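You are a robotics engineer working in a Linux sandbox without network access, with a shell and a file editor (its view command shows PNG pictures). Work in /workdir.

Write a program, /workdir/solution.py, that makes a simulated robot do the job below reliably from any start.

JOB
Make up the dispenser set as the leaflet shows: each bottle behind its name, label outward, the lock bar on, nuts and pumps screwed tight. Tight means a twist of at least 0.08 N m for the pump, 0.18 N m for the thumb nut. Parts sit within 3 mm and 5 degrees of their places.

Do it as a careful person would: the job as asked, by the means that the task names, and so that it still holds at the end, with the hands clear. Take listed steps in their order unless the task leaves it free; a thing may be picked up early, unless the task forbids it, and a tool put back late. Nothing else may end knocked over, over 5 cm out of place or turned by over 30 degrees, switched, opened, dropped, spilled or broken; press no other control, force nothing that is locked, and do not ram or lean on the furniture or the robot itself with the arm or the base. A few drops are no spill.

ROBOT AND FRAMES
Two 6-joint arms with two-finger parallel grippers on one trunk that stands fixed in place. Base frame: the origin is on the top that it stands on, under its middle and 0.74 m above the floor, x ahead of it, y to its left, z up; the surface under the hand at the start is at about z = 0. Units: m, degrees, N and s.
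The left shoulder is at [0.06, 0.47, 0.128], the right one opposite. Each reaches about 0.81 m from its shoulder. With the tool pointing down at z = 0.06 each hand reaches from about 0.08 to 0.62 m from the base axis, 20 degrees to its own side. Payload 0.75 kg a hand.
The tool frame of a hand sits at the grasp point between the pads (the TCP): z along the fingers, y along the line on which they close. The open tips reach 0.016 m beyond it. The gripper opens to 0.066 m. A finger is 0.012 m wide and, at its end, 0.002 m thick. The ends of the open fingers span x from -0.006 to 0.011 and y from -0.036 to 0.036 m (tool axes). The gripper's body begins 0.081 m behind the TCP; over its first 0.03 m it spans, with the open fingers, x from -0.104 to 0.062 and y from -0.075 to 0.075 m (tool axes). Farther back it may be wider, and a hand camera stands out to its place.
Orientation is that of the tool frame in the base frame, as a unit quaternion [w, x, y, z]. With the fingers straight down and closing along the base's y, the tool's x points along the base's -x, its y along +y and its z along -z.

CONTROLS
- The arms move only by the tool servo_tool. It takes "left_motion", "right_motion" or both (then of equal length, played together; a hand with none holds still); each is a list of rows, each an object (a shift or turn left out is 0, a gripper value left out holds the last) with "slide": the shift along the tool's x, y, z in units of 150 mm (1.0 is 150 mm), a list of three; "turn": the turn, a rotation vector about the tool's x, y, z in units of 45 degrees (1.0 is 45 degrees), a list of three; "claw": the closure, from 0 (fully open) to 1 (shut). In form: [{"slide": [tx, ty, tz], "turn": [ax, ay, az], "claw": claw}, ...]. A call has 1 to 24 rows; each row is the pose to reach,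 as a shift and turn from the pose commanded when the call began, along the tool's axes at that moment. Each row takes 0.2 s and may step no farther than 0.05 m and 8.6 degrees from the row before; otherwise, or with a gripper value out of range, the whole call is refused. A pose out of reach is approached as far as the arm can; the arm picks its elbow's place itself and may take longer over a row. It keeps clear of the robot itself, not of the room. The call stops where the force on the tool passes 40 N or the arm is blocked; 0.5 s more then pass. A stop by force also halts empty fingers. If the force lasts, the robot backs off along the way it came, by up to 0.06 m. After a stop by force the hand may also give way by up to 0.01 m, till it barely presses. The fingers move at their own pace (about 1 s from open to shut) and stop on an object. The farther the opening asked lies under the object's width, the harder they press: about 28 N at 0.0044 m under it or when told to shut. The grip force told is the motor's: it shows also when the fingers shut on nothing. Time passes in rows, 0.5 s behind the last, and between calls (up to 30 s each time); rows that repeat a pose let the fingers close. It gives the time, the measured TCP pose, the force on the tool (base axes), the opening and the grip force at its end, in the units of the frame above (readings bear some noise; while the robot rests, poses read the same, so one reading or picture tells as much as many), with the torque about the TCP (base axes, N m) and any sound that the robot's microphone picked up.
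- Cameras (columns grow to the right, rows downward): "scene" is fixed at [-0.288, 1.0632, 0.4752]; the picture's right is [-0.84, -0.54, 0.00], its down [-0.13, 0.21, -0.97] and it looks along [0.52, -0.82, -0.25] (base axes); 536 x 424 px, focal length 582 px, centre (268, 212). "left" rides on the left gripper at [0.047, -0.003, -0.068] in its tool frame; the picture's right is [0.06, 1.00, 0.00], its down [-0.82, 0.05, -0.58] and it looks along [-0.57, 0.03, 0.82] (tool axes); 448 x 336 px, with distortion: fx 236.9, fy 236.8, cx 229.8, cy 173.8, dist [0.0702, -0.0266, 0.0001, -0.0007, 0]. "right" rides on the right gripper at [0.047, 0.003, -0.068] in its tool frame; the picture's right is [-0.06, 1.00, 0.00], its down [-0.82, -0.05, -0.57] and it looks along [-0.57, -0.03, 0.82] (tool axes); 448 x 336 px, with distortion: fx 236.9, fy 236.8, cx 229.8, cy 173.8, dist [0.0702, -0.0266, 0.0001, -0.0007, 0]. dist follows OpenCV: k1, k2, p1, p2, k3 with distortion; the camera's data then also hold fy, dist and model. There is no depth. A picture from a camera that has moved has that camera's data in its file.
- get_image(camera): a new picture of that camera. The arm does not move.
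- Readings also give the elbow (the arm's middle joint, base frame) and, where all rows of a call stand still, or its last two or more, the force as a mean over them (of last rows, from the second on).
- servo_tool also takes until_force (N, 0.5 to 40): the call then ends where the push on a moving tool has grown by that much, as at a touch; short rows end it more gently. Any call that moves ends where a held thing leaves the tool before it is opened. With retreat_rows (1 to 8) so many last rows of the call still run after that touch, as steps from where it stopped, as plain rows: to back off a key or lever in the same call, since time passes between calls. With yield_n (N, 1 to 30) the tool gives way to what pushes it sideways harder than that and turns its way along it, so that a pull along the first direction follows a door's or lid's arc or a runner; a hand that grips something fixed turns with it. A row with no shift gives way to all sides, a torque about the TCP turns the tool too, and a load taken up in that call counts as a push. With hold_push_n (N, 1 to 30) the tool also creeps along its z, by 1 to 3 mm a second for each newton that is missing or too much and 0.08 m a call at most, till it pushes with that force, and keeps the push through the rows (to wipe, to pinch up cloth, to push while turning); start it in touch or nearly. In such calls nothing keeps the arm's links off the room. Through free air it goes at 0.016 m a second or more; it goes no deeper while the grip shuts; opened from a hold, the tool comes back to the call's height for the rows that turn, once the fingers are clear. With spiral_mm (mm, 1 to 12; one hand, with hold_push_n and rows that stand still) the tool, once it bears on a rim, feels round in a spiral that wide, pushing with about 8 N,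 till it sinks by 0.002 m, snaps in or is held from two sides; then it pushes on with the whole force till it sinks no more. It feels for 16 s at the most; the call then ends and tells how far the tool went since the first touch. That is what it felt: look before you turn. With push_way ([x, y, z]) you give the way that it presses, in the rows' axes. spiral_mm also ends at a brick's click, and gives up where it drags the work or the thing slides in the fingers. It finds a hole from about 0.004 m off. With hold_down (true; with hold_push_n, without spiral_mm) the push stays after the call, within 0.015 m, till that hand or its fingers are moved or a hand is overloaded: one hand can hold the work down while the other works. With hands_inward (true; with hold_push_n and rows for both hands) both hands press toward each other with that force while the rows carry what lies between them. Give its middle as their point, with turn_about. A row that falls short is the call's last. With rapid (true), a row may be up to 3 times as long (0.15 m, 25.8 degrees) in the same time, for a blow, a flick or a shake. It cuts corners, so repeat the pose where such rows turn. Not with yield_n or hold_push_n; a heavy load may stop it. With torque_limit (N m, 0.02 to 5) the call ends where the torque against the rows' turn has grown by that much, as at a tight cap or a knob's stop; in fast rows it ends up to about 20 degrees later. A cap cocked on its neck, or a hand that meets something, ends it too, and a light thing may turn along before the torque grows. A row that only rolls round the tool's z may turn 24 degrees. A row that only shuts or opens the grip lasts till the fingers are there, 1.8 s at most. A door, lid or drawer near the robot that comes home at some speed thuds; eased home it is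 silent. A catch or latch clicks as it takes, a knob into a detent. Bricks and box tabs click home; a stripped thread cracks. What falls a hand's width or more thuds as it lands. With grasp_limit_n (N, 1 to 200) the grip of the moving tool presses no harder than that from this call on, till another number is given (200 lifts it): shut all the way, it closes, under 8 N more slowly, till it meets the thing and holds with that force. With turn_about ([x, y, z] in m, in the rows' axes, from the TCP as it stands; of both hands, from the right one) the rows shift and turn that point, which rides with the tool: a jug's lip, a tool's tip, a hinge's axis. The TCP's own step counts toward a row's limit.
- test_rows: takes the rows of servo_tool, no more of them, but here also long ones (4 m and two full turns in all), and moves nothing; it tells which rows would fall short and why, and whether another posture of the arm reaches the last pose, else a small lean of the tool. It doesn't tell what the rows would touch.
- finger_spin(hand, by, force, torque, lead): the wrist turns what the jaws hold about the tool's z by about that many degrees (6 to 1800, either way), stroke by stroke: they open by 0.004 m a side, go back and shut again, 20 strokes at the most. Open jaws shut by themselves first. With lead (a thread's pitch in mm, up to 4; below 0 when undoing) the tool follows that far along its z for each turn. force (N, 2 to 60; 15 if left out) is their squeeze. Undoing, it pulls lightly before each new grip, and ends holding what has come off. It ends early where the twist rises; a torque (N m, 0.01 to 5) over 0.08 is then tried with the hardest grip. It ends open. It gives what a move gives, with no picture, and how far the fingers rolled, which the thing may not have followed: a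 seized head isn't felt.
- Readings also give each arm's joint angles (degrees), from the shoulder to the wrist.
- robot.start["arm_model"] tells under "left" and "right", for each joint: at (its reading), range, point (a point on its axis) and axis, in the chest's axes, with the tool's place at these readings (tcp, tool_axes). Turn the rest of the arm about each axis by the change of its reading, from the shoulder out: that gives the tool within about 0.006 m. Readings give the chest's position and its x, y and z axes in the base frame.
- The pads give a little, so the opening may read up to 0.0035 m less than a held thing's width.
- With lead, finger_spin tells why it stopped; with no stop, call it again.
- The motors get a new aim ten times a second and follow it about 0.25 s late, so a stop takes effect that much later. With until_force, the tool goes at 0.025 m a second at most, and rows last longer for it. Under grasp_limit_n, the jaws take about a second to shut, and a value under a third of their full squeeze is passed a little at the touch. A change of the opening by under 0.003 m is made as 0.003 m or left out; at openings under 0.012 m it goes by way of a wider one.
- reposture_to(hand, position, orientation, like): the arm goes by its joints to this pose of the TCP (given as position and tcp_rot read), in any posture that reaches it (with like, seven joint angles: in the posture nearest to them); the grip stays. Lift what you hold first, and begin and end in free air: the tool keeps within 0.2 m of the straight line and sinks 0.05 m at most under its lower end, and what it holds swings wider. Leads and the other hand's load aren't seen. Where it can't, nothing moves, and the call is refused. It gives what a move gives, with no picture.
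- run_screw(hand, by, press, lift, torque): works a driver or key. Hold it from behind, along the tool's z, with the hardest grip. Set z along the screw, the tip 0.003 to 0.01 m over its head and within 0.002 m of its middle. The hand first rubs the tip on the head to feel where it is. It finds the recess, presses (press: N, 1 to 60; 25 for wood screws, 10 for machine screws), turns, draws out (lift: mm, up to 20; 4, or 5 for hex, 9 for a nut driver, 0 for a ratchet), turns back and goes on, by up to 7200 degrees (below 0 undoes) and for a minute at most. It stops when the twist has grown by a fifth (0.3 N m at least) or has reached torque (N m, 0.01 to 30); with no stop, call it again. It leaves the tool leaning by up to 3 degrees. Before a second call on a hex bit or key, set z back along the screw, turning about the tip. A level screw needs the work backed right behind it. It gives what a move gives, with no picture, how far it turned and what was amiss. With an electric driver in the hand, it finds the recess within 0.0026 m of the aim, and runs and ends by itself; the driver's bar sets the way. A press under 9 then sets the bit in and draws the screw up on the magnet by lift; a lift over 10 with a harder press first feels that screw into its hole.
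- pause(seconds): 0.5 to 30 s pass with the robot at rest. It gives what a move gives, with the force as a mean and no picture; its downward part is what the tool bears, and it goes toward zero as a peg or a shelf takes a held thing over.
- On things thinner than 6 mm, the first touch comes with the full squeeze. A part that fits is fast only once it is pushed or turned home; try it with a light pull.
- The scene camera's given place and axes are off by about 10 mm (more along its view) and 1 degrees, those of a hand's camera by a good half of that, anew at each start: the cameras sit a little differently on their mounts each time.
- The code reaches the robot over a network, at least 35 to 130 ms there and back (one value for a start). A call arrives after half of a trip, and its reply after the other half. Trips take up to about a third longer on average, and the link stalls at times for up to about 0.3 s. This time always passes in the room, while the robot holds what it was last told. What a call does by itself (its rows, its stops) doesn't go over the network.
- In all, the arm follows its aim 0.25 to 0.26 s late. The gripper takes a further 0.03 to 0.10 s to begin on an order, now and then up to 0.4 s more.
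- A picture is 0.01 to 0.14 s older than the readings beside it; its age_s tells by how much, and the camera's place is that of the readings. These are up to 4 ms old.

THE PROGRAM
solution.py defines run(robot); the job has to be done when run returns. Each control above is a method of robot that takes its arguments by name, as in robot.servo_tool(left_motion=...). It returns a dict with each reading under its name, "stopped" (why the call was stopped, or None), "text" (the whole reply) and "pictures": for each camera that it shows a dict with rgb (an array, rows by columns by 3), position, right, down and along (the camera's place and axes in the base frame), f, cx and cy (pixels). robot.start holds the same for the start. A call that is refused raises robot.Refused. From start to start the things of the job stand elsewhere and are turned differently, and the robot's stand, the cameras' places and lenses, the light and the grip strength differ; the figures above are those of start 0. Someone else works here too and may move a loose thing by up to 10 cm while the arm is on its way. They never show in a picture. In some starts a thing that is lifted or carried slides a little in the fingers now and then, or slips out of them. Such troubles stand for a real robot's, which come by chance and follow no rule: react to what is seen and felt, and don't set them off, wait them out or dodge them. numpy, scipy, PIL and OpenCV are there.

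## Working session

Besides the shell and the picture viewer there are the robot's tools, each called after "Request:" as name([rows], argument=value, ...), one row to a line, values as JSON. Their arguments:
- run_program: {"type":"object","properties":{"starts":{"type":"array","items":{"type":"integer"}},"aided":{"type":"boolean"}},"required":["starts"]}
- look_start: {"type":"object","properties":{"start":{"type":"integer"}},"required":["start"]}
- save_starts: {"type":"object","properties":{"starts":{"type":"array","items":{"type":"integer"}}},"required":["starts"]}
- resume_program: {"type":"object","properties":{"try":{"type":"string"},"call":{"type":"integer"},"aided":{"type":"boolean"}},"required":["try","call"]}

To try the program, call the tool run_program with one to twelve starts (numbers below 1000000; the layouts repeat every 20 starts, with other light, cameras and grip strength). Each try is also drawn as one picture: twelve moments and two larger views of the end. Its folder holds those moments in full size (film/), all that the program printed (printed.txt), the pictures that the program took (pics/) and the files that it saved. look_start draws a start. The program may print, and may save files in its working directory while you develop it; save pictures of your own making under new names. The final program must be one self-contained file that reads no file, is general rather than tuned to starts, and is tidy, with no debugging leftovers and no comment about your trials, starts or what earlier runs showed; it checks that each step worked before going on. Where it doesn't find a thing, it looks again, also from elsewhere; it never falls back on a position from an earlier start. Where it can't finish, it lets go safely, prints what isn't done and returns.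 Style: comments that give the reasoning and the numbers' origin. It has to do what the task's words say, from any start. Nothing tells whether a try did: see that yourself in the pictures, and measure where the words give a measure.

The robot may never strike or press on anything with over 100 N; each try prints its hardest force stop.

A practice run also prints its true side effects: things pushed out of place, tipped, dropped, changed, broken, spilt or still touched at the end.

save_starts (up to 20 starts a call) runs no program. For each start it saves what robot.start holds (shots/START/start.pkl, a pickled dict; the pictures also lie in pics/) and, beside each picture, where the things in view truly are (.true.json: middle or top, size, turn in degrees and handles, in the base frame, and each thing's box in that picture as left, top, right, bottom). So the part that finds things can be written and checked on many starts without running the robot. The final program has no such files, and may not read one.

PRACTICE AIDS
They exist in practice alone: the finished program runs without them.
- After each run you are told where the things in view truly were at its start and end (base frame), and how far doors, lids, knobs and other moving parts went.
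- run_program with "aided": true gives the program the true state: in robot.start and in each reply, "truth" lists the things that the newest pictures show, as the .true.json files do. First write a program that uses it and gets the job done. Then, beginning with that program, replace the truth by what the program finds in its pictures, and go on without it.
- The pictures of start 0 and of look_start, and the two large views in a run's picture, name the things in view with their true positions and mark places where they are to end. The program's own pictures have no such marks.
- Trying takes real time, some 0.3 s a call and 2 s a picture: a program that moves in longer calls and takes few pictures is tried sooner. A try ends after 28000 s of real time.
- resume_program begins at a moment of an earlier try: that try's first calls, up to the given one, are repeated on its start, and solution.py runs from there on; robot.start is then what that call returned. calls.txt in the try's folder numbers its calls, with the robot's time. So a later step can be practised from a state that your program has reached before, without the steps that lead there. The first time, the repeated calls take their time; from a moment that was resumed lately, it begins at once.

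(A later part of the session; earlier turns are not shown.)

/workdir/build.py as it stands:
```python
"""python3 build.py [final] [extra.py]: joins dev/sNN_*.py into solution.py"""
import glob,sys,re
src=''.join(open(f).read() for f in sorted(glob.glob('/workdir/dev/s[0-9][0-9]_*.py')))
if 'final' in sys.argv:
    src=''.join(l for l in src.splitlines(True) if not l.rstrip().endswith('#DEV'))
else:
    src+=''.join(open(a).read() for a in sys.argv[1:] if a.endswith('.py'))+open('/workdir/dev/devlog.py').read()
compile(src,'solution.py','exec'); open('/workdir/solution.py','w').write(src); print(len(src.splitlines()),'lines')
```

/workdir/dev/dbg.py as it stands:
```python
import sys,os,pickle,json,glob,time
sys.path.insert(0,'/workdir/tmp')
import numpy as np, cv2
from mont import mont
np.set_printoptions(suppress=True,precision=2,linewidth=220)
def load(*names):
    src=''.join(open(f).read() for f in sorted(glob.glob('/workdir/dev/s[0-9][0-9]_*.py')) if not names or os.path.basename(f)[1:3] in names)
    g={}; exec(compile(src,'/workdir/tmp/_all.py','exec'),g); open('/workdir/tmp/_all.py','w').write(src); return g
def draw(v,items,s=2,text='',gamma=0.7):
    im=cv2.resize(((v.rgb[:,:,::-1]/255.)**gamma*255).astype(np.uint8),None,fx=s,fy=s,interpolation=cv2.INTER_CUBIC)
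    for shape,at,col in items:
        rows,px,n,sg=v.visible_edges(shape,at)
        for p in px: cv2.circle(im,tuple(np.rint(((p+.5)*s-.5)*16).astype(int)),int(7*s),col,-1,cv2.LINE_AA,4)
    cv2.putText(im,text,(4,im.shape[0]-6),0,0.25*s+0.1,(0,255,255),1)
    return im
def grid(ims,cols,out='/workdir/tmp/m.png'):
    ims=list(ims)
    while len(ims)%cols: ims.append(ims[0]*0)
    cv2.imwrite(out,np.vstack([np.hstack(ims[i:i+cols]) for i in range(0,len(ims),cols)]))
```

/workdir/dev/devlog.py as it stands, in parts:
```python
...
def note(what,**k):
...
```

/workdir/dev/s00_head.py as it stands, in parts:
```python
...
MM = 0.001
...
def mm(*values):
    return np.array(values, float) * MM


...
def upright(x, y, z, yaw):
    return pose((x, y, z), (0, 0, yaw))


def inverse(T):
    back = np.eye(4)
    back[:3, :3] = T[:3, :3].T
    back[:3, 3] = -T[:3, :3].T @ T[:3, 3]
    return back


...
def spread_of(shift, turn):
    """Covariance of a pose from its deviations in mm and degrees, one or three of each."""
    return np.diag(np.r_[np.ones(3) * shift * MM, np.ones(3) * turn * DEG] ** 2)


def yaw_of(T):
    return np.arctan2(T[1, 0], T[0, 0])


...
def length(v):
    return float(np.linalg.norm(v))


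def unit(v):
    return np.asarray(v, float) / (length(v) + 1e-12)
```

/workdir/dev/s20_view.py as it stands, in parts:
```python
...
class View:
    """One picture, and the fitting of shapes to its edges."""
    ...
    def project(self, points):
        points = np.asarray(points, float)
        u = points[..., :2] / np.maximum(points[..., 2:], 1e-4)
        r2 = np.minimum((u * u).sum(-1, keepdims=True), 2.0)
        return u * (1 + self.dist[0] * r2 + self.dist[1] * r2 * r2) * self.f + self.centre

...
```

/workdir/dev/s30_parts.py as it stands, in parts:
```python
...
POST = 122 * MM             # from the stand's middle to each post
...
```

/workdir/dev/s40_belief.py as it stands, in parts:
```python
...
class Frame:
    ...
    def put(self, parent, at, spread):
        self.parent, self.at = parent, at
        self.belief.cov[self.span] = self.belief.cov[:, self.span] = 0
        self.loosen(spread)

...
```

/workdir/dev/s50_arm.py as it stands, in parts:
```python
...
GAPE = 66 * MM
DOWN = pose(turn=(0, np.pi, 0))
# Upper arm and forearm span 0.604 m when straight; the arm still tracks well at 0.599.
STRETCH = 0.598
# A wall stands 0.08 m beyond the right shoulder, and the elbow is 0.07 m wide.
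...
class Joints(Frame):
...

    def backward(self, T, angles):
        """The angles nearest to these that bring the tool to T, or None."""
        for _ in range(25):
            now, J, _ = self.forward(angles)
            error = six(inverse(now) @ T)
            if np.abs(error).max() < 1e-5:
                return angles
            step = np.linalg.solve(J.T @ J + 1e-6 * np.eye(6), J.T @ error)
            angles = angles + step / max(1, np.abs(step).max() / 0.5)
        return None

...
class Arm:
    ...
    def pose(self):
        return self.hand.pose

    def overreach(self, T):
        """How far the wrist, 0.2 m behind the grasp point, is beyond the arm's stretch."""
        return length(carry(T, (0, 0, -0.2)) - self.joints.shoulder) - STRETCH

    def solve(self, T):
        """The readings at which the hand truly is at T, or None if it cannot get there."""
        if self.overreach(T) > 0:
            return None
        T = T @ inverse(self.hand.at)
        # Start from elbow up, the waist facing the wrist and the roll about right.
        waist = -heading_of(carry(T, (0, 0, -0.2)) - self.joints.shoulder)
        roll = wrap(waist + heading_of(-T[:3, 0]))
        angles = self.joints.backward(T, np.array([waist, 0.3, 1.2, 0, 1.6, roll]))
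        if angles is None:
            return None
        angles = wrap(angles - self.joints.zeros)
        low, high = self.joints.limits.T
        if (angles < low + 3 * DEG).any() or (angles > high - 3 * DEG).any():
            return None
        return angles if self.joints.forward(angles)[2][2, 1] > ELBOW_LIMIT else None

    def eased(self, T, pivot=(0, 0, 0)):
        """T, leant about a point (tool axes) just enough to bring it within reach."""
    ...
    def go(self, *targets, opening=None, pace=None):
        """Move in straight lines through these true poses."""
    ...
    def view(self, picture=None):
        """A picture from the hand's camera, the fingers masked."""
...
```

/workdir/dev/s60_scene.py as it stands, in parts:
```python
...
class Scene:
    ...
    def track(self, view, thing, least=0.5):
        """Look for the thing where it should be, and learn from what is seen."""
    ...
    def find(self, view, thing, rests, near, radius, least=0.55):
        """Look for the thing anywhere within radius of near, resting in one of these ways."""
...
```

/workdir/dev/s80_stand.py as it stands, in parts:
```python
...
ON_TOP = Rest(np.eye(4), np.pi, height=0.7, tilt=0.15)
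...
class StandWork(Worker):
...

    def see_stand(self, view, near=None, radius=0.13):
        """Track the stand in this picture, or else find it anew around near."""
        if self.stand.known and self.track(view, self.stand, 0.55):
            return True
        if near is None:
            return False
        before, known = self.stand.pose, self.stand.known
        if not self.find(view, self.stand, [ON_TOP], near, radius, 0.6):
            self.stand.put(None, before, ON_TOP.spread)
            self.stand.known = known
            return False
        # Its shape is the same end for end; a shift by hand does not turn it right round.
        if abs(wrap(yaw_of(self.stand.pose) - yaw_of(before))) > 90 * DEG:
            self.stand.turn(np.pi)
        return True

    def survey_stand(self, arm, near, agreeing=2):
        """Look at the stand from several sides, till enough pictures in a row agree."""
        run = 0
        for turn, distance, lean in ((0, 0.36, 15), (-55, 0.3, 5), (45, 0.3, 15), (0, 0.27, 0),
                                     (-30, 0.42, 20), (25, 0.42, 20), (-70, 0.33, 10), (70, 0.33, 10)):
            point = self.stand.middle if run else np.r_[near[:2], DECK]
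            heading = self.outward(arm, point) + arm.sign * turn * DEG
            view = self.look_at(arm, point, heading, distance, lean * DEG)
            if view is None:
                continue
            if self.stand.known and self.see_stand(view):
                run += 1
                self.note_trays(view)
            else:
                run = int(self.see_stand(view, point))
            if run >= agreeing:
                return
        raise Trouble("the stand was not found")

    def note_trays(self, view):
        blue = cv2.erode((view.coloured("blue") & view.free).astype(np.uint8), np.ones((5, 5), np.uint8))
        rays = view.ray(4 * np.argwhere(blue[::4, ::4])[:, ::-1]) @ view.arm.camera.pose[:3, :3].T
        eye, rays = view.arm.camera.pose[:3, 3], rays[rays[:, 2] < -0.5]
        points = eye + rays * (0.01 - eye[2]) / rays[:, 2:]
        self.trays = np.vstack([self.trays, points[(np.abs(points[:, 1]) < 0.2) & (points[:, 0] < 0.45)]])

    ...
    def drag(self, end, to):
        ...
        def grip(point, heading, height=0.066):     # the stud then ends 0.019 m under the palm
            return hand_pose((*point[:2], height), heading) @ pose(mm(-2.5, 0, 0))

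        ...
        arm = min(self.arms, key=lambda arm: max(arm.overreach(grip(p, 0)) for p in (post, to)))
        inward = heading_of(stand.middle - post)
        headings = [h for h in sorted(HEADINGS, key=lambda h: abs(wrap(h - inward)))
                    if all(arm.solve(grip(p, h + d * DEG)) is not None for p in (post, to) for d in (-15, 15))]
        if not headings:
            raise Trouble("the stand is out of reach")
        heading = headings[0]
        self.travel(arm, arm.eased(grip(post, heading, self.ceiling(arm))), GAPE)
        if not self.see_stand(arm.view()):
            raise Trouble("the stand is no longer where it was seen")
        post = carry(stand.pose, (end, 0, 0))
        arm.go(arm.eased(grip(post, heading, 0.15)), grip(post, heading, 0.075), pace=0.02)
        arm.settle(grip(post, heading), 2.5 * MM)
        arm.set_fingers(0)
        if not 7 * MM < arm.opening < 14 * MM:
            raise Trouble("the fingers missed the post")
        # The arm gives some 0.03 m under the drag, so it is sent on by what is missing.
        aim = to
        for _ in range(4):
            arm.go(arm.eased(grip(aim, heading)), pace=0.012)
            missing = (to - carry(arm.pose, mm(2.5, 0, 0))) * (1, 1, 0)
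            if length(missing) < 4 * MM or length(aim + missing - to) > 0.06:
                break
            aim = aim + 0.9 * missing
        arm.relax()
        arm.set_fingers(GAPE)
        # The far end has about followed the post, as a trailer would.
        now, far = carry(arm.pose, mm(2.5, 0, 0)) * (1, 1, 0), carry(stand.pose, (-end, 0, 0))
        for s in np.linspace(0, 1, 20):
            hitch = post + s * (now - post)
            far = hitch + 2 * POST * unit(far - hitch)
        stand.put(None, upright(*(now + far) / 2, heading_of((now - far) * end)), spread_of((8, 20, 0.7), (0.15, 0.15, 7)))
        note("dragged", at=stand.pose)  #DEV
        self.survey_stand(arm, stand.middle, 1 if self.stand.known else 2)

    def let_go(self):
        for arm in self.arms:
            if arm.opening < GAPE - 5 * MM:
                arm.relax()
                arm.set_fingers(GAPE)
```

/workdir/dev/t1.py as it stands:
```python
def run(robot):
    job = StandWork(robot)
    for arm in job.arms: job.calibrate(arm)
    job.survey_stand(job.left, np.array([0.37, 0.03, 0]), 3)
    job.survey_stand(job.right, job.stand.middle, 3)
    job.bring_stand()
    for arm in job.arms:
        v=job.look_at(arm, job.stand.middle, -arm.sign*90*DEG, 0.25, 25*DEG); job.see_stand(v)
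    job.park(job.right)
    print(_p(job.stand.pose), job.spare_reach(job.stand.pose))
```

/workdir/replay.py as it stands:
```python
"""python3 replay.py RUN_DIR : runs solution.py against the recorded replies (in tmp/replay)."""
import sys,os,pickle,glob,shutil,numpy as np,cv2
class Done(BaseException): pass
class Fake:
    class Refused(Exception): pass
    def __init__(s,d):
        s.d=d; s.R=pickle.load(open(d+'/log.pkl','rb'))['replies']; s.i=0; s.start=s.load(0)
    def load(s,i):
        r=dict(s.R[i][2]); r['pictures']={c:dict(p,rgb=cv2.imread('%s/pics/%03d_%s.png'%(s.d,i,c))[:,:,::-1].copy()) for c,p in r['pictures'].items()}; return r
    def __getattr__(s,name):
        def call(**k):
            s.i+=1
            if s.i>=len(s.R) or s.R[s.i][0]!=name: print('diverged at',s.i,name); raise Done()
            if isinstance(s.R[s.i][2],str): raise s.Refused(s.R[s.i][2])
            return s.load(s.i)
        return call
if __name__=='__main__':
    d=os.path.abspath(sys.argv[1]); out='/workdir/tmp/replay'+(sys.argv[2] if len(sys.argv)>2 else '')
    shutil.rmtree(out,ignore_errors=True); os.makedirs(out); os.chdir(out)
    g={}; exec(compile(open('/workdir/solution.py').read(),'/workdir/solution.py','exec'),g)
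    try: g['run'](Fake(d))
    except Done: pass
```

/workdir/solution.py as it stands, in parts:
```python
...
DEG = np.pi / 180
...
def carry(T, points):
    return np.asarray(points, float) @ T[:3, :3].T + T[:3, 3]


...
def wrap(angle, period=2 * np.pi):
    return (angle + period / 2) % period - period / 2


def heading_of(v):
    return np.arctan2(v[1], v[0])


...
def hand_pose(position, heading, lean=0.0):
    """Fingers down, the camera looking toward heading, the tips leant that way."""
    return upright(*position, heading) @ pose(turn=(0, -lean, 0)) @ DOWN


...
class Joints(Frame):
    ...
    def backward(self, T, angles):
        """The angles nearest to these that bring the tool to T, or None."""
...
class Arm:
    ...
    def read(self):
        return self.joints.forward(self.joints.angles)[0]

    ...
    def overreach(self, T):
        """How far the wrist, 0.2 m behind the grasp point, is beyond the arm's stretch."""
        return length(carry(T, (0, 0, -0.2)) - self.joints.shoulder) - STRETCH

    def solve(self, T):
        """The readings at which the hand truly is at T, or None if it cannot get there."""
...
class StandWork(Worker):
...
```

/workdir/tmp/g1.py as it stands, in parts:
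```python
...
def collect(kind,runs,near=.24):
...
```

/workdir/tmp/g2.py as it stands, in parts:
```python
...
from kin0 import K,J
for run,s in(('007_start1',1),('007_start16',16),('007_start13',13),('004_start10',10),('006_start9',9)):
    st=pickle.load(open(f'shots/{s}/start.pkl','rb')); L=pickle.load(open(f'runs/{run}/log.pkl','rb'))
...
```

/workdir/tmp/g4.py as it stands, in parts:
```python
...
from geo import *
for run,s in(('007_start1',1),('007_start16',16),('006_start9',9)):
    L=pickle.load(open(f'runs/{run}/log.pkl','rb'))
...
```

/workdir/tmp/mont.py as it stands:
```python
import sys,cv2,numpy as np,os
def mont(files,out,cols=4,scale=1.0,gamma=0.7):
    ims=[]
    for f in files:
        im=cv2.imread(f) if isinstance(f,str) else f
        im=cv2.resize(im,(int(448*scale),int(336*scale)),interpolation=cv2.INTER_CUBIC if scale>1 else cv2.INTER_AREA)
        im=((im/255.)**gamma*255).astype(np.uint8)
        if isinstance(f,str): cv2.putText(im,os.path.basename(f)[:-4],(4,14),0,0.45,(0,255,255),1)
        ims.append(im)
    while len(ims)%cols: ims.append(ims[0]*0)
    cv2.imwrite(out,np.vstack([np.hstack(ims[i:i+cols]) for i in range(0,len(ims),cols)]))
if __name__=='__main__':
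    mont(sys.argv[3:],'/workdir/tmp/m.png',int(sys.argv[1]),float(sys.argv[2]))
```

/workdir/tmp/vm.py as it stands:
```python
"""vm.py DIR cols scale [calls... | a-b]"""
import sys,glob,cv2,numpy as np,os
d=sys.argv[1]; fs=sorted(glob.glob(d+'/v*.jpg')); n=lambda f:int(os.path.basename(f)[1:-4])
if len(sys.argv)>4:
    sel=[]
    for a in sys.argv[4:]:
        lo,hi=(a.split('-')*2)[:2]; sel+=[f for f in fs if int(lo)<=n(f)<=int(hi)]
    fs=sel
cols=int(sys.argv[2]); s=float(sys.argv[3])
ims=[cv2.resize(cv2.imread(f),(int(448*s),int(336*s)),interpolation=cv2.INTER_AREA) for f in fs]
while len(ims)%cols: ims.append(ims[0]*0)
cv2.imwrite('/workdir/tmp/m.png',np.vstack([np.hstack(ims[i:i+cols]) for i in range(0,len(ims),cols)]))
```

```bash
cd /workdir && cut -c1-220 runs/009_start19/dev.txt | grep -v "^  File\|^    " ; python3 tmp/vm.py runs/009_start19 4 1.05
```

```text
  0    l OK  fingers r0.89 m0.89 n152 c0.00 s0 
  0    r OK  fingers r0.97 m0.97 n162 c0.00 s0 
  1 r go [330.0 -320.0 240.0] hd -0 lean 0 off [-1.5 -1.4 -1.4] [0.5 0.2 0.1] F [4.6, 3.1, 3.0] op 0.0661 
  2 l go [296.4 134.5 286.8] hd -55 lean 15 off [0.3 0.9 -2.2] [0.2 -0.1 0.2] F [3.0, -5.1, 3.3] op 0.0661 
  3    l OK  find stand r0.74 m0.75 n438 c0.00 s1 [424.6 47.9 -7.7] yaw 96.5 tilt 2.9
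  4 l go [396.0 81.4 244.5] hd -60 lean 5 off [-0.1 -0.1 -0.2] [0.1 0.2 -0.3] F [-7.5, 7.0, -5.3] op 0.0661 
  5    l OK  stand r0.87 m0.89 n421 c0.00 s2 [425.8 27.3 2.3] yaw -82.7 tilt 0.4
  6 l go [329.5 33.0 230.9] hd -6 lean 15 off [2.0 -1.4 -6.4] [0.7 0.3 0.3] F [4.5, -9.7, 3.2] op 0.0661 
  7    l OK  stand r0.73 m0.73 n523 c0.00 s2 [425.6 24.6 -1.1] yaw -84.1 tilt 0.3
  8 l go [330.0 320.0 240.0] hd -0 lean 0 off [-0.2 -0.5 -0.6] [-0.7 -0.1 -0.1] F [4.2, -2.5, 1.6] op 0.0661 
  9 r go [348.9 -79.3 286.8] hd 54 lean 15 off [-1.9 -2.2 -2.5] [-0.3 -0.2 0.0] F [-5.6, -6.9, -5.4] op 0.0661 
 10    r OK  stand r0.70 m0.71 n458 c0.00 s1 [419.1 29.1 2.2] yaw -82.1 tilt 1.8
 11 r go [418.9 -82.2 227.4] hd 89 lean 17 off [-1.1 -1.3 -1.1] [-0.1 0.2 -0.3] F [-7.3, -7.1, -3.1] op 0.0661 
 12    r OK  stand r0.83 m0.84 n372 c0.00 s3 [422.8 21.7 1.1] yaw -84.4 tilt 0.6
 13 r go [327.3 7.0 230.9] hd 9 lean 15 off [-1.2 1.3 -0.7] [-0.1 -0.1 0.0] F [-3.4, -8.6, -4.2] op 0.0661 
 14    r OK  stand r0.62 m0.63 n507 c0.00 s2 [423.9 20.9 -0.7] yaw -84.7 tilt 0.5
 14 berth {'goal': '[215.0 0.0 0.0] yaw 10.0 tilt 0.0', 'spare': 0.0181}
 15 r go [432.6 -98.1 170.0] hd 120 lean 0 off [-1.4 -1.3 3.0] [0.3 0.1 -0.1] F [-6.7, -5.7, -1.9] op 0.0661 
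 16    r OK  stand r0.73 m0.74 n521 c0.00 s1 [421.4 20.4 0.3] yaw -84.6 tilt 0.1
 17 r go [431.8 -98.5 75.0] hd 120 lean 0 off [0.1 -0.4 1.2] [0.1 0.1 -0.4] F [0.5, 1.2, 2.1] op 0.0661 
 18 r go [431.8 -98.5 66.0] hd 120 lean 0 off [0.4 0.3 1.8] [0.2 0.0 -0.4] F [1.8, 1.1, 3.0] op 0.0661 
 21 r go [93.6 -19.0 66.0] hd 120 lean 0 off [27.4 -5.8 -2.2] [-0.5 -2.0 -1.9] F [8.0, -5.4, -1.0] op 0.0118 
 21 unreachable {'T': '[69.0 -13.8 66.0] yaw -60.0 tilt 0.0'}
 21 trouble {'text': 'the right hand cannot reach [ 0.069 -0.014  0.066]'}
 24 r go [330.0 -320.0 240.0] hd -0 lean 0 off [-4.2 -2.7 -3.7] [0.1 0.6 0.4] F [-3.1, -1.4, -2.8] op 0.0654 
 25 l go [341.6 120.4 286.8] hd -51 lean 15 off [0.3 1.8 -0.8] [-0.0 -0.1 0.0] F [-4.1, 5.3, -4.3] op 0.0661 
 26    l BAD stand r0.06 m0.06 n430 c0.00 s2 [419.7 21.3 -0.8] yaw -84.8 tilt 0.1
 26    l BAD stand r0.06 m0.06 n430 c0.00 s2 [419.7 21.3 -0.8] yaw -84.8 tilt 0.1
 26    find stand NOT FOUND
 27 l go [392.9 73.1 249.5] hd -61 lean 5 off [-4.5 -1.3 -1.7] [0.1 0.1 -0.3] F [-7.1, 7.8, -5.1] op 0.0661 
 28    l BAD stand r0.10 m0.10 n422 c0.00 s10 [428.2 -34.2 -1.4] yaw -75.2 tilt 0.6
 28    l BAD stand r0.10 m0.10 n422 c0.00 s10 [428.2 -34.2 -1.4] yaw -75.2 tilt 0.6
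 28    find stand NOT FOUND
 29 l go [326.3 31.1 235.9] hd -6 lean 15 off [1.9 -1.4 -5.7] [0.8 0.1 0.1] F [5.0, -9.3, 3.4] op 0.0661 
 30    l BAD stand r0.14 m0.16 n393 c0.00 s18 [462.8 42.9 6.8] yaw -89.9 tilt 0.4
 30    l BAD stand r0.14 m0.16 n393 c0.00 s18 [462.8 42.9 6.8] yaw -89.9 tilt 0.4
 30    find stand NOT FOUND
 31 l go [377.3 76.0 214.4] hd -51 lean 12 off [-0.2 -1.2 -6.4] [0.3 0.5 0.0] F [5.3, -7.4, 1.9] op 0.0661 
 32    l BAD stand r0.11 m0.13 n376 c0.00 s21 [456.2 92.8 -0.6] yaw -41.2 tilt 0.5
 32    l BAD stand r0.11 m0.13 n376 c0.00 s21 [456.2 92.8 -0.6] yaw -41.2 tilt 0.5
 32    find stand NOT FOUND
 33 l go [393.2 204.0 322.6] hd -81 lean 20 off [-1.5 0.2 -8.2] [0.3 1.1 0.0] F [0.0, -0.3, -3.8] op 0.0661 
 34    l BAD stand r0.15 m0.16 n305 c0.00 s8 [366.8 20.3 -1.3] yaw -89.8 tilt 0.3
 34    l BAD stand r0.15 m0.16 n305 c0.00 s8 [366.8 20.3 -1.3] yaw -89.8 tilt 0.3
 34    find stand NOT FOUND
 35 l go [255.4 102.6 322.6] hd -26 lean 20 off [-2.9 0.3 -1.1] [-0.1 -0.2 0.2] F [2.3, -4.8, 3.2] op 0.0661 
 36    l BAD stand r0.14 m0.15 n431 c0.00 s9 [396.6 60.5 3.8] yaw -88.3 tilt 0.6
 36    l BAD stand r0.14 m0.15 n431 c0.00 s9 [396.6 60.5 3.8] yaw -88.3 tilt 0.6
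 36    find stand NOT FOUND
 37 l go [399.8 109.9 270.2] hd -76 lean 10 off [-0.9 -0.7 -1.5] [-0.2 0.1 -0.2] F [-6.8, 6.2, -5.0] op 0.0661 
 38    l BAD stand r0.12 m0.12 n469 c0.00 s11 [474.4 -12.2 2.7] yaw -85.6 tilt 0.5
 38    l BAD stand r0.12 m0.12 n469 c0.00 s11 [474.4 -12.2 2.7] yaw -85.6 tilt 0.5
 38    find stand NOT FOUND
 39 l go [339.4 61.3 270.2] hd -26 lean 10 off [1.2 -0.0 -0.8] [0.4 0.1 0.1] F [-4.1, 8.9, -4.6] op 0.0661 
 40    l BAD stand r0.15 m0.16 n365 c0.00 s14 [446.2 13.6 5.3] yaw -34.4 tilt 0.8
 40    l BAD stand r0.15 m0.16 n365 c0.00 s14 [446.2 13.6 5.3] yaw -34.4 tilt 0.8
 40    find stand NOT FOUND
 40 Traceback (most recent call last):
<run_path>.Trouble: the right hand cannot reach [ 0.069 -0.014  0.066]

During handling of the above exception, another exception occurred:

Traceback (most recent call last):
<run_path>.Trouble: the stand was not found

 40 left zeros [-0.2 0.1 -0.4 2.1 -2.1 -1.0] mount [-1.6 -0.8 -1.6] sag [0.0 0.0 0.0 0.0 0.0 0.0]
 40 right zeros [-1.1 -0.2 0.3 0.7 0.4 1.8] mount [-2.0 -0.4 2.1] sag [0.0 0.0 0.2 -0.1 -0.1 -0.2]
 40 stand [421.8 20.9 -0.1] yaw -84.7 tilt 0.1
 40 real 69 cpu 35
```

View /workdir/tmp/m.png

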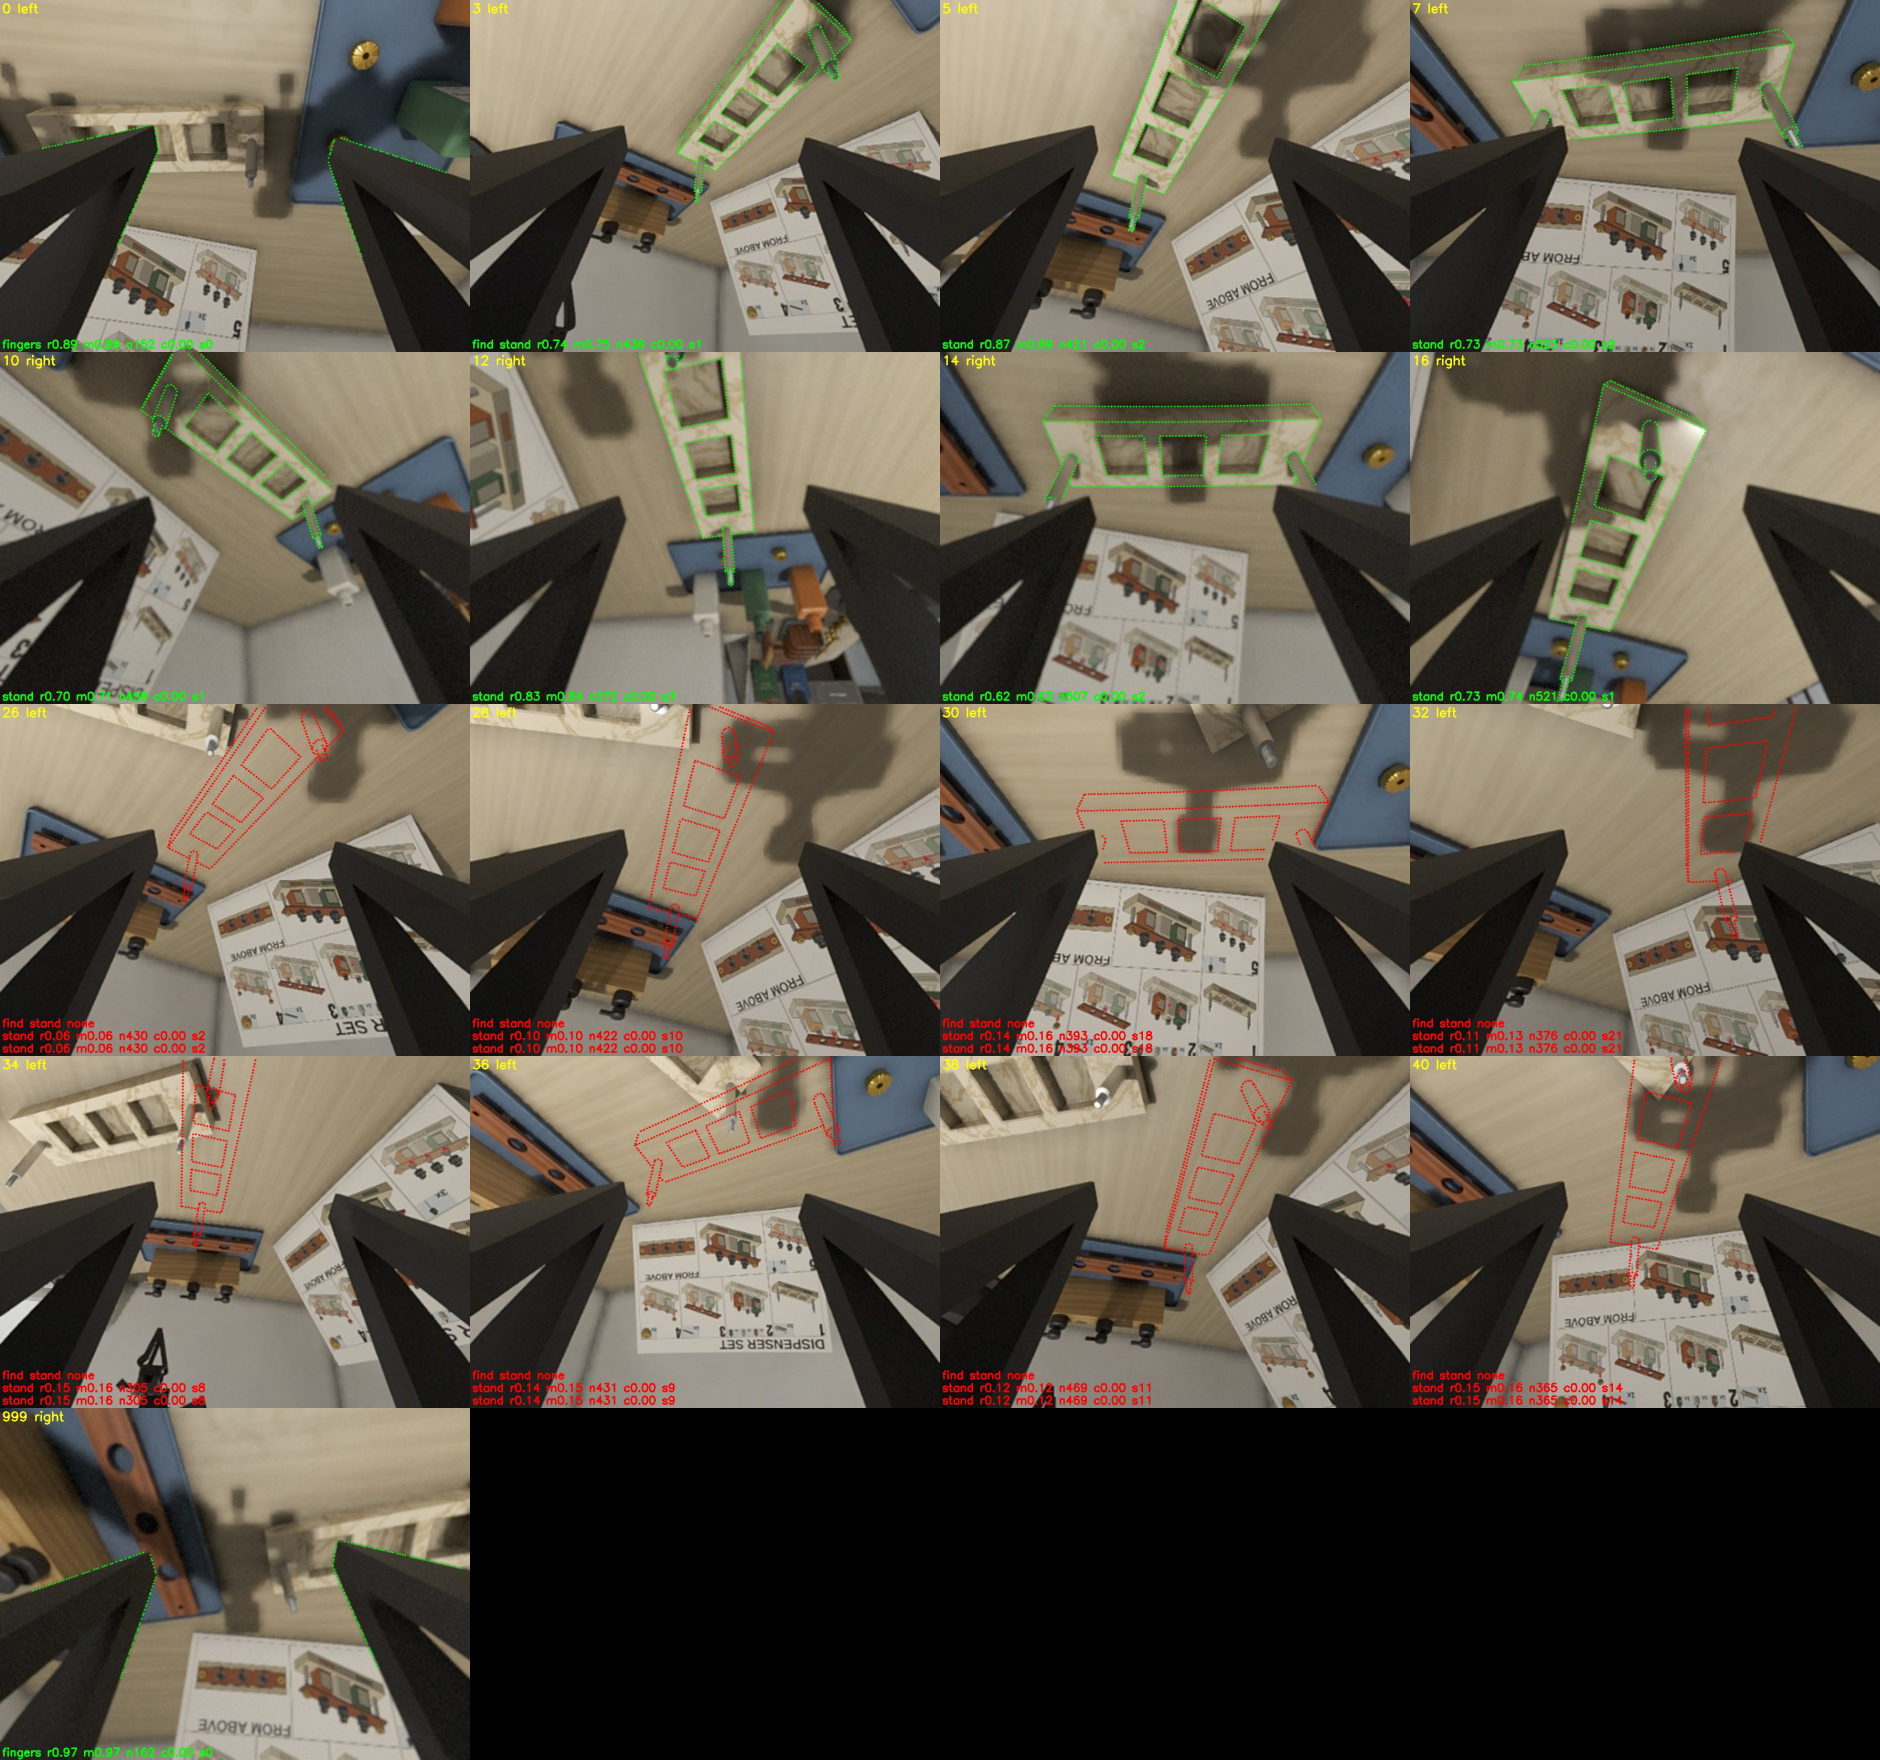

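```bash
cd /workdir && cat > tmp/h1.py <<'E'
import sys; sys.path.insert(0,'dev'); sys.path.insert(0,'.')
from dbg import *; from replay import Fake
g={}; exec(open('solution.py').read(),g); globals().update(g)
job=StandWork(Fake('runs/009_start19')); a=job.right
print(a.joints.limits/DEG, a.joints.axes, a.joints.model_angles/DEG)
for x in(.2,.1,.069):
  T=hand_pose((x,-.014,.066),120*DEG); print(a.solve(T), a.overreach(T))
  waist=-heading_of(carry(T,(0,0,-.2))-a.joints.shoulder); print(waist/DEG, a.joints.backward(T,np.array([waist,.3,1.2,0,1.6,wrap(waist+heading_of(-T[:3,0]))]))/DEG)
E
python3 tmp/h1.py
```

```text
[[-175.  175.]
 [-104.   70.]
 [   2.  178.]
 [-175.  175.]
 [-105.  126.]
 [-175.  175.]] [array([0., 0., 1.]), array([-0.79,  0.62,  0.  ]), array([-0.79,  0.62,  0.  ]), array([0.61, 0.78, 0.14]), array([-0.79,  0.62,  0.  ]), array([-0.01, -0.02, -1.  ])] [51.82 15.88 66.17  0.02 99.26 51.38]
[ 1.27  0.49  1.42 -0.    1.24 -0.82] -0.10145996133242186
-72.94407841177626 [ 72.95  28.09  81.17  -0.04  70.77 312.92]
[ 1.48  0.43  1.52 -0.    1.19 -0.61] -0.11990794819407424
-84.99935540244157 [ 85.    24.56  87.04  -0.03  68.43 324.97]
None -0.1214926968030815
-88.88186907418287 [ -91.11 -122.14   87.49   -0.05  214.6   148.81]
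```

```bash
cd /workdir && python3 - <<'E'
p='/workdir/dev/s50_arm.py'; s=open(p).read()
s=s.replace('''        # Start from elbow up, the waist facing the wrist and the roll about right.
        waist = -heading_of(carry(T, (0, 0, -0.2)) - self.joints.shoulder)
        roll = wrap(waist + heading_of(-T[:3, 0]))
        angles = self.joints.backward(T, np.array([waist, 0.3, 1.2, 0, 1.6, roll]))
''','''        angles = self.joints.backward(T, self.joints.guess(T))
''')
s=s.replace('''    def backward(self, T, angles):''','''    def guess(self, T):
        """Angles to solve from: elbow up, the waist facing the wrist, the roll about right."""
        def bearings(T):
            return np.array([heading_of(carry(T, WRIST) - self.shoulder), heading_of(T[:3, 0])])

        swing, turn = bearings(T) - bearings(self.model_tool)
        waist = self.model_angles[0] + self.axes[0][2] * swing
        roll = self.model_angles[5] + self.axes[5][2] * (turn - swing)
        return np.array([waist, 0.3, 1.2, 0, 1.6, roll])

    def backward(self, T, angles):''')
s=s.replace('''        """How far the wrist, 0.2 m behind the grasp point, is beyond the arm's stretch."""
        return length(carry(T, (0, 0, -0.2)) -''','''        """How far the wrist would be beyond the arm's stretch."""
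        return length(carry(T, WRIST) -''')
s=s.replace('''DOWN = pose(turn=(0, np.pi, 0))
''','''DOWN = pose(turn=(0, np.pi, 0))
WRIST = (0, 0, -0.2)            # where the last three axes meet, in the tool's frame
''')
open(p,'w').write(s)
p='/workdir/dev/s80_stand.py'; s=open(p).read()
a=s.index("        # The arm gives some 0.03 m"); b=s.index("    def let_go")
s=s[:a]+'''        try:
            # The arm gives some 0.03 m under the drag, so it is sent on by what is missing.
            aim = to
            for _ in range(4):
                arm.go(arm.eased(grip(aim, heading)), pace=0.012)
                missing = (to - carry(arm.pose, PADS)) * (1, 1, 0)
                if length(missing) < 4 * MM or length(aim + missing - to) > 0.06:
                    break
                aim = aim + 0.9 * missing
        finally:
            self.let_go()
            # The other end has followed the post about as a trailer would.
            now, far = carry(arm.pose, PADS) * (1, 1, 0), carry(stand.pose, (-end, 0, 0))
            for s in np.linspace(0, 1, 20):
                hitch = post + s * (now - post)
                far = hitch + 2 * POST * unit(far - hitch)
            stand.put(None, upright(*(now + far) / 2, heading_of((now - far) * end)),
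                      spread_of((8, 20, 0.7), (0.15, 0.15, 7)))
            note("dragged", at=stand.pose)  #DEV
        self.survey_stand(arm, stand.middle, 1)

'''+s[b:]
s=s.replace("@ pose(mm(-2.5, 0, 0))","@ pose(-PADS)")
s=s.replace('''            if self.stand.known and self.see_stand(view):
                run += 1
                self.note_trays(view)
            else:
                run = int(self.see_stand(view, point))
            if run >= agreeing:
                return
''','''            if self.stand.known and self.track(view, self.stand):
                run += 1
                self.note_trays(view)
                if run >= agreeing:
                    return
            else:
                run = int(self.find_stand(view, point))
''')
a=s.index("    def see_stand"); b=s.index("    def survey_stand")
s=s[:a]+'''    def find_stand(self, view, near):
        """Search the picture for the stand within 0.13 m of a place."""
        before, known = self.stand.pose, self.stand.known
        if not self.find(view, self.stand, [ON_TOP], near, 0.13):
            self.stand.put(None, before, ON_TOP.spread)
            self.stand.known = known
            return False
        # Its shape is the same end for end; a shift by hand does not turn it right round.
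        if abs(wrap(yaw_of(self.stand.pose) - yaw_of(before))) > 90 * DEG:
            self.stand.turn(np.pi)
        return True

'''+s[b:]
s=s.replace("if not self.see_stand(arm.view()):","if not self.track(arm.view(), stand):")
open(p,'w').write(s)
p='/workdir/dev/s50_arm.py'; s=open(p).read()
s=s.replace('''DOWN = pose(turn=(0, np.pi, 0))
''','''DOWN = pose(turn=(0, np.pi, 0))
PADS = mm(2.5, 0, 0)            # the line midway between the fingertips, in the tool's frame
''')
open(p,'w').write(s)
E
sed -i 's/job.see_stand(v)/job.track(v,job.stand)/' dev/t1.py; python3 build.py dev/t1.py
```

```text
1377 lines
```

Request:
run_program(starts=[19,9,17,4])

```text
start 19: the program ran to its end; ended at 86 s after 47 calls; force stops 0; side effects: none; picture: runs/010_start19/film.png
truly, at the start (base frame, m): dispenser stand middle [0.417, 0.026, 0.064], turned 96.0 degrees; shampoo bottle middle [0.352, 0.341, 0.068], turned -87.0 degrees; conditioner bottle middle [0.452, 0.346, 0.068], turned -87.0 degrees; body wash bottle middle [0.252, 0.337, 0.068], turned -87.0 degrees; lock bar middle [0.368, -0.25, 0.024], turned 6.0 degrees; pump middle [0.285, -0.348, 0.074], turned -84.0 degrees; pump middle [0.37, -0.34, 0.074], turned -84.0 degrees; pump middle [0.455, -0.332, 0.074], turned -84.0 degrees; thumb nut middle [0.306, 0.254, 0.016], turned 3.0 degrees; thumb nut middle [0.406, 0.259, 0.016], turned 3.0 degrees; blue pump tray middle [0.372, -0.294, 0.047], turned -84.0 degrees; blue bottle tray middle [0.354, 0.306, 0.007], turned -87.0 degrees; dispenser leaflet middle [0.691, -0.048, 0.133], turned -100.0 degrees
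truly, at the end (base frame, m): dispenser stand middle [0.21, -0.006, 0.064], turned 12.0 degrees; shampoo bottle middle [0.352, 0.341, 0.068], turned -87.0 degrees; conditioner bottle middle [0.452, 0.346, 0.068], turned -87.0 degrees; body wash bottle middle [0.252, 0.337, 0.068], turned -87.0 degrees; lock bar middle [0.368, -0.25, 0.024], turned 6.0 degrees; pump middle [0.285, -0.348, 0.074], turned -84.0 degrees; pump middle [0.37, -0.34, 0.074], turned -84.0 degrees; pump middle [0.455, -0.332, 0.074], turned -84.0 degrees; thumb nut middle [0.306, 0.254, 0.016], turned 3.0 degrees; thumb nut middle [0.406, 0.259, 0.016], turned 3.0 degrees; blue pump tray middle [0.372, -0.294, 0.047], turned -84.0 degrees; blue bottle tray middle [0.354, 0.306, 0.007], turned -87.0 degrees; dispenser leaflet middle [0.691, -0.048, 0.133], turned -100.0 degrees
[213.6 -8.7 0.3] yaw -169.1 tilt 0.0 0.0160213680627721

start 9: the program ran to its end; ended at 63 s after 34 calls; force stops 0; side effects: none; picture: runs/010_start9/film.png
truly, at the start (base frame, m): dispenser stand middle [0.37, 0.033, 0.064], turned -177.0 degrees; shampoo bottle middle [0.343, 0.361, 0.068], turned -100.0 degrees; conditioner bottle middle [0.441, 0.343, 0.068], turned -100.0 degrees; body wash bottle middle [0.244, 0.379, 0.068], turned -100.0 degrees; lock bar middle [0.375, -0.118, 0.024], turned -6.0 degrees; pump middle [0.275, -0.198, 0.074], turned -96.0 degrees; pump middle [0.347, -0.188, 0.074], turned -63.0 degrees; pump middle [0.444, -0.215, 0.074], turned -96.0 degrees; thumb nut middle [0.377, 0.268, 0.016], turned -10.0 degrees; blue bottle tray middle [0.337, 0.326, 0.007], turned -100.0 degrees; blue pump tray middle [0.371, -0.162, 0.047], turned -96.0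 degrees; dispenser leaflet middle [0.689, -0.02, 0.133], turned -88.0 degrees
truly, at the end (base frame, m): dispenser stand middle [0.218, -0.001, 0.064], turned -168.0 degrees; shampoo bottle middle [0.343, 0.361, 0.068], turned -100.0 degrees; conditioner bottle middle [0.441, 0.343, 0.068], turned -100.0 degrees; body wash bottle middle [0.244, 0.379, 0.068], turned -100.0 degrees; lock bar middle [0.375, -0.118, 0.024], turned -6.0 degrees; pump middle [0.275, -0.198, 0.074], turned -96.0 degrees; pump middle [0.347, -0.188, 0.074], turned -63.0 degrees; pump middle [0.444, -0.215, 0.074], turned -96.0 degrees; blue bottle tray middle [0.337, 0.326, 0.007], turned -100.0 degrees; blue pump tray middle [0.371, -0.162, 0.047], turned -96.0 degrees
[215.6 -0.2 0.2] yaw 11.6 tilt 0.0 0.016592191205397344

start 17: the program ran to its end; ended at 82 s after 47 calls; force stops 0; side effects: none; picture: runs/010_start17/film.png
truly, at the start (base frame, m): dispenser stand middle [0.315, 0.015, 0.064], turned 75.0 degrees; shampoo bottle middle [0.38, 0.346, 0.068], turned -94.0 degrees; conditioner bottle middle [0.48, 0.34, 0.068], turned -94.0 degrees; body wash bottle middle [0.28, 0.352, 0.068], turned -94.0 degrees; lock bar middle [0.388, -0.198, 0.024], turned 0.0 degrees; pump middle [0.296, -0.288, 0.074], turned -90.0 degrees; pump middle [0.381, -0.288, 0.074], turned -90.0 degrees; pump middle [0.466, -0.289, 0.074], turned -90.0 degrees; thumb nut middle [0.325, 0.264, 0.016], turned -4.0 degrees; thumb nut middle [0.424, 0.258, 0.016], turned -4.0 degrees; blue pump tray middle [0.388, -0.243, 0.047], turned -90.0 degrees; blue bottle tray middle [0.378, 0.311, 0.007], turned -94.0 degrees; dispenser leaflet middle [0.677, 0.099,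 0.133], turned -89.0 degrees
truly, at the end (base frame, m): dispenser stand middle [0.206, -0.01, 0.064], turned 9.0 degrees; shampoo bottle middle [0.38, 0.346, 0.068], turned -94.0 degrees; conditioner bottle middle [0.48, 0.34, 0.068], turned -94.0 degrees; body wash bottle middle [0.28, 0.352, 0.068], turned -94.0 degrees; lock bar middle [0.388, -0.198, 0.024], turned 0.0 degrees; pump middle [0.296, -0.288, 0.074], turned -90.0 degrees; pump middle [0.381, -0.288, 0.074], turned -90.0 degrees; pump middle [0.466, -0.289, 0.074], turned -90.0 degrees; blue pump tray middle [0.388, -0.243, 0.047], turned -90.0 degrees; blue bottle tray middle [0.378, 0.311, 0.007], turned -94.0 degrees; spindle middle [0.295, 0.64, 0.056], turned 0.0 degrees; divider middle [0.185, 0.643, 0.044], turned -90.0 degrees; spindle middle [0.295, 0.69, 0.056], turned 0.0 degrees; dispenser leaflet middle [0.677, 0.099, 0.133], turned -89.0 degrees
[207.7 -6.9 0.5] yaw 8.9 tilt 0.0 0.016443620381420887

start 4: the program ran to its end; ended at 82 s after 47 calls; force stops 0; side effects: none; picture: runs/010_start4/film.png
truly, at the start (base frame, m): dispenser stand middle [0.397, 0.026, 0.064], turned -111.0 degrees; shampoo bottle middle [0.363, 0.393, 0.068], turned -86.0 degrees; conditioner bottle middle [0.463, 0.401, 0.068], turned -86.0 degrees; body wash bottle middle [0.264, 0.385, 0.068], turned -86.0 degrees; lock bar middle [0.342, -0.236, 0.024], turned 12.0 degrees; pump middle [0.271, -0.343, 0.074], turned -78.0 degrees; pump middle [0.355, -0.325, 0.074], turned -78.0 degrees; pump middle [0.438, -0.307, 0.074], turned -78.0 degrees; thumb nut middle [0.32, 0.305, 0.016], turned 4.0 degrees; thumb nut middle [0.42, 0.312, 0.016], turned 4.0 degrees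; blue pump tray middle [0.351, -0.28, 0.047], turned -78.0 degrees; blue bottle tray middle [0.366, 0.358, 0.007], turned -86.0 degrees; dispenser leaflet middle [0.656, 0.11, 0.133], turned -92.0 degrees
truly, at the end (base frame, m): dispenser stand middle [0.206, -0.004, 0.064], turned -171.0 degrees; shampoo bottle middle [0.363, 0.393, 0.068], turned -86.0 degrees; conditioner bottle middle [0.463, 0.401, 0.068], turned -86.0 degrees; body wash bottle middle [0.264, 0.385, 0.068], turned -86.0 degrees; lock bar middle [0.342, -0.236, 0.024], turned 12.0 degrees; pump middle [0.271, -0.343, 0.074], turned -78.0 degrees; pump middle [0.355, -0.325, 0.074], turned -78.0 degrees; pump middle [0.438, -0.307, 0.074], turned -78.0 degrees; thumb nut middle [0.32, 0.305, 0.016], turned 4.0 degrees; thumb nut middle [0.42, 0.312, 0.016], turned 4.0 degrees; blue pump tray middle [0.351, -0.28, 0.047], turned -78.0 degrees; blue bottle tray middle [0.366, 0.358, 0.007], turned -86.0 degrees; dispenser leaflet middle [0.656, 0.11, 0.133], turned -92.0 degrees
[212.5 -3.1 0.5] yaw 8.6 tilt 0.0 0.01657926659169795
```

```bash
cd /workdir && grep -n "dragged" -A2 runs/010_start{19,17,4,9}/dev.txt | grep -v " go \|--" | cut -c1-150; tail -n1 runs/010_start19/dev.txt; cat > tmp/h2.py <<'E'
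import sys; sys.path.insert(0,'dev'); sys.path.insert(0,'.')
from geo import *
from replay import Fake
def patch(v,at,o,a,b,na,nb):
    P=np.array(o)+np.linspace(0,1,nb)[:,None,None]*b+np.linspace(0,1,na)[None,:,None]*a
    px=v.project(carry(at,P)).astype(np.float32); return cv2.remap(v.rgb,px,None,cv2.INTER_LINEAR)
rows=[]
for s in(19,9,17,4):
    F=Fake(f'runs/010_start{s}'); log=pickle.load(open(f'runs/010_start{s}/log.pkl','rb'))['log']; r=[]
    for e in log[-2:]:
        v=View(F.load(e['call'])['pictures'][e['side']]); sg=np.sign(inverse(e['at'])[1,3])
        r.append(patch(v,e['at'],mm(sg*137,sg*40,35),mm(-sg*274,0,0),mm(0,0,-35),822,105))
    rows.append(np.hstack(r))
sys.argv=['']; import g1
it=g1.collect('bottle',[('006_start9',9),('004_start10',10)],.33); r=[]
for e in it:
    eye=inverse(e['at'])[:3,3]
    if -eye[1]-.024>.1*length(eye): r.append(patch(e['v'],e['at'],mm(-24,-24,95),mm(48,0,0),mm(0,0,-95),137,285))
r=(r*12)[:12]; rows.append(np.hstack(r))
cv2.imwrite('tmp/m.png',((np.vstack(rows)[:,:,::-1]/255)**.7*255).astype(np.uint8))
E
python3 tmp/h2.py
```

```text
runs/010_start19/dev.txt:25: 25 dragged {'at': '[224.3 29.0 -0.0] yaw -152.3 tilt 0.0'}
runs/010_start19/dev.txt-27- 27    r OK  stand r0.76 m0.76 n458 c0.00 s3 [226.2 23.6 1.0] yaw -154.4 tilt 0.5
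runs/010_start19/dev.txt:37: 39 dragged {'at': '[213.4 -10.0 0.2] yaw -168.0 tilt 0.0'}
runs/010_start19/dev.txt-39- 41    l OK  stand r0.86 m0.87 n436 c0.00 s1 [213.9 -8.3 -0.4] yaw -168.9 tilt 0.3
runs/010_start17/dev.txt:26: 25 dragged {'at': '[231.8 51.2 -0.1] yaw 36.7 tilt 0.0'}
runs/010_start17/dev.txt-28- 27    r OK  stand r0.74 m0.78 n421 c0.00 s11 [212.6 39.2 1.4] yaw 32.3 tilt 0.5
runs/010_start17/dev.txt:38: 39 dragged {'at': '[208.8 -9.8 0.3] yaw 11.0 tilt 0.0'}
runs/010_start17/dev.txt-40- 41    l OK  stand r0.84 m0.85 n430 c0.00 s2 [209.8 -5.8 1.1] yaw 9.4 tilt 0.4
runs/010_start4/dev.txt:26: 25 dragged {'at': '[246.7 30.7 -0.0] yaw 22.8 tilt 0.0'}
runs/010_start4/dev.txt-28- 27    r OK  stand r0.81 m0.84 n453 c0.00 s8 [226.5 21.2 1.4] yaw 18.6 tilt 0.2
runs/010_start4/dev.txt:38: 39 dragged {'at': '[213.6 -2.7 0.2] yaw 8.8 tilt 0.0'}
runs/010_start4/dev.txt-40- 41    l OK  stand r0.81 m0.82 n450 c0.00 s4 [213.0 -1.1 1.0] yaw 8.8 tilt 0.7
runs/010_start9/dev.txt:27: 26 dragged {'at': '[212.9 -1.0 -0.0] yaw 9.8 tilt 0.0'}
runs/010_start9/dev.txt-29- 28    l OK  stand r0.84 m0.85 n456 c0.00 s2 [214.5 2.5 -0.1] yaw 11.5 tilt 0.5
 47 real 43 cpu 7[ WARN:0@0.233] global loadsave.cpp:275 findDecoder imread_('runs/010_start19/pics/043_left.png'): can't open/read file: check file path/integrity
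Traceback (most recent call last):
  File "/workdir/tmp/h2.py", line 11, in <module>
    v=View(F.load(e['call'])['pictures'][e['side']]); sg=np.sign(inverse(e['at'])[1,3])
           ~~~~~~^^^^^^^^^^^
  File "/workdir/replay.py", line 9, in load
    r=dict(s.R[i][2]); r['pictures']={c:dict(p,rgb=cv2.imread('%s/pics/%03d_%s.png'%(s.d,i,c))[:,:,::-1].copy()) for c,p in r['pictures'].items()}; return r
                                                   ~~~~~~~~~~~~~~~~~~~~~~~~~~~~~~~~~~~~~~~~~~~^^^^^^^^^^
TypeError: 'NoneType' object is not subscriptable
```

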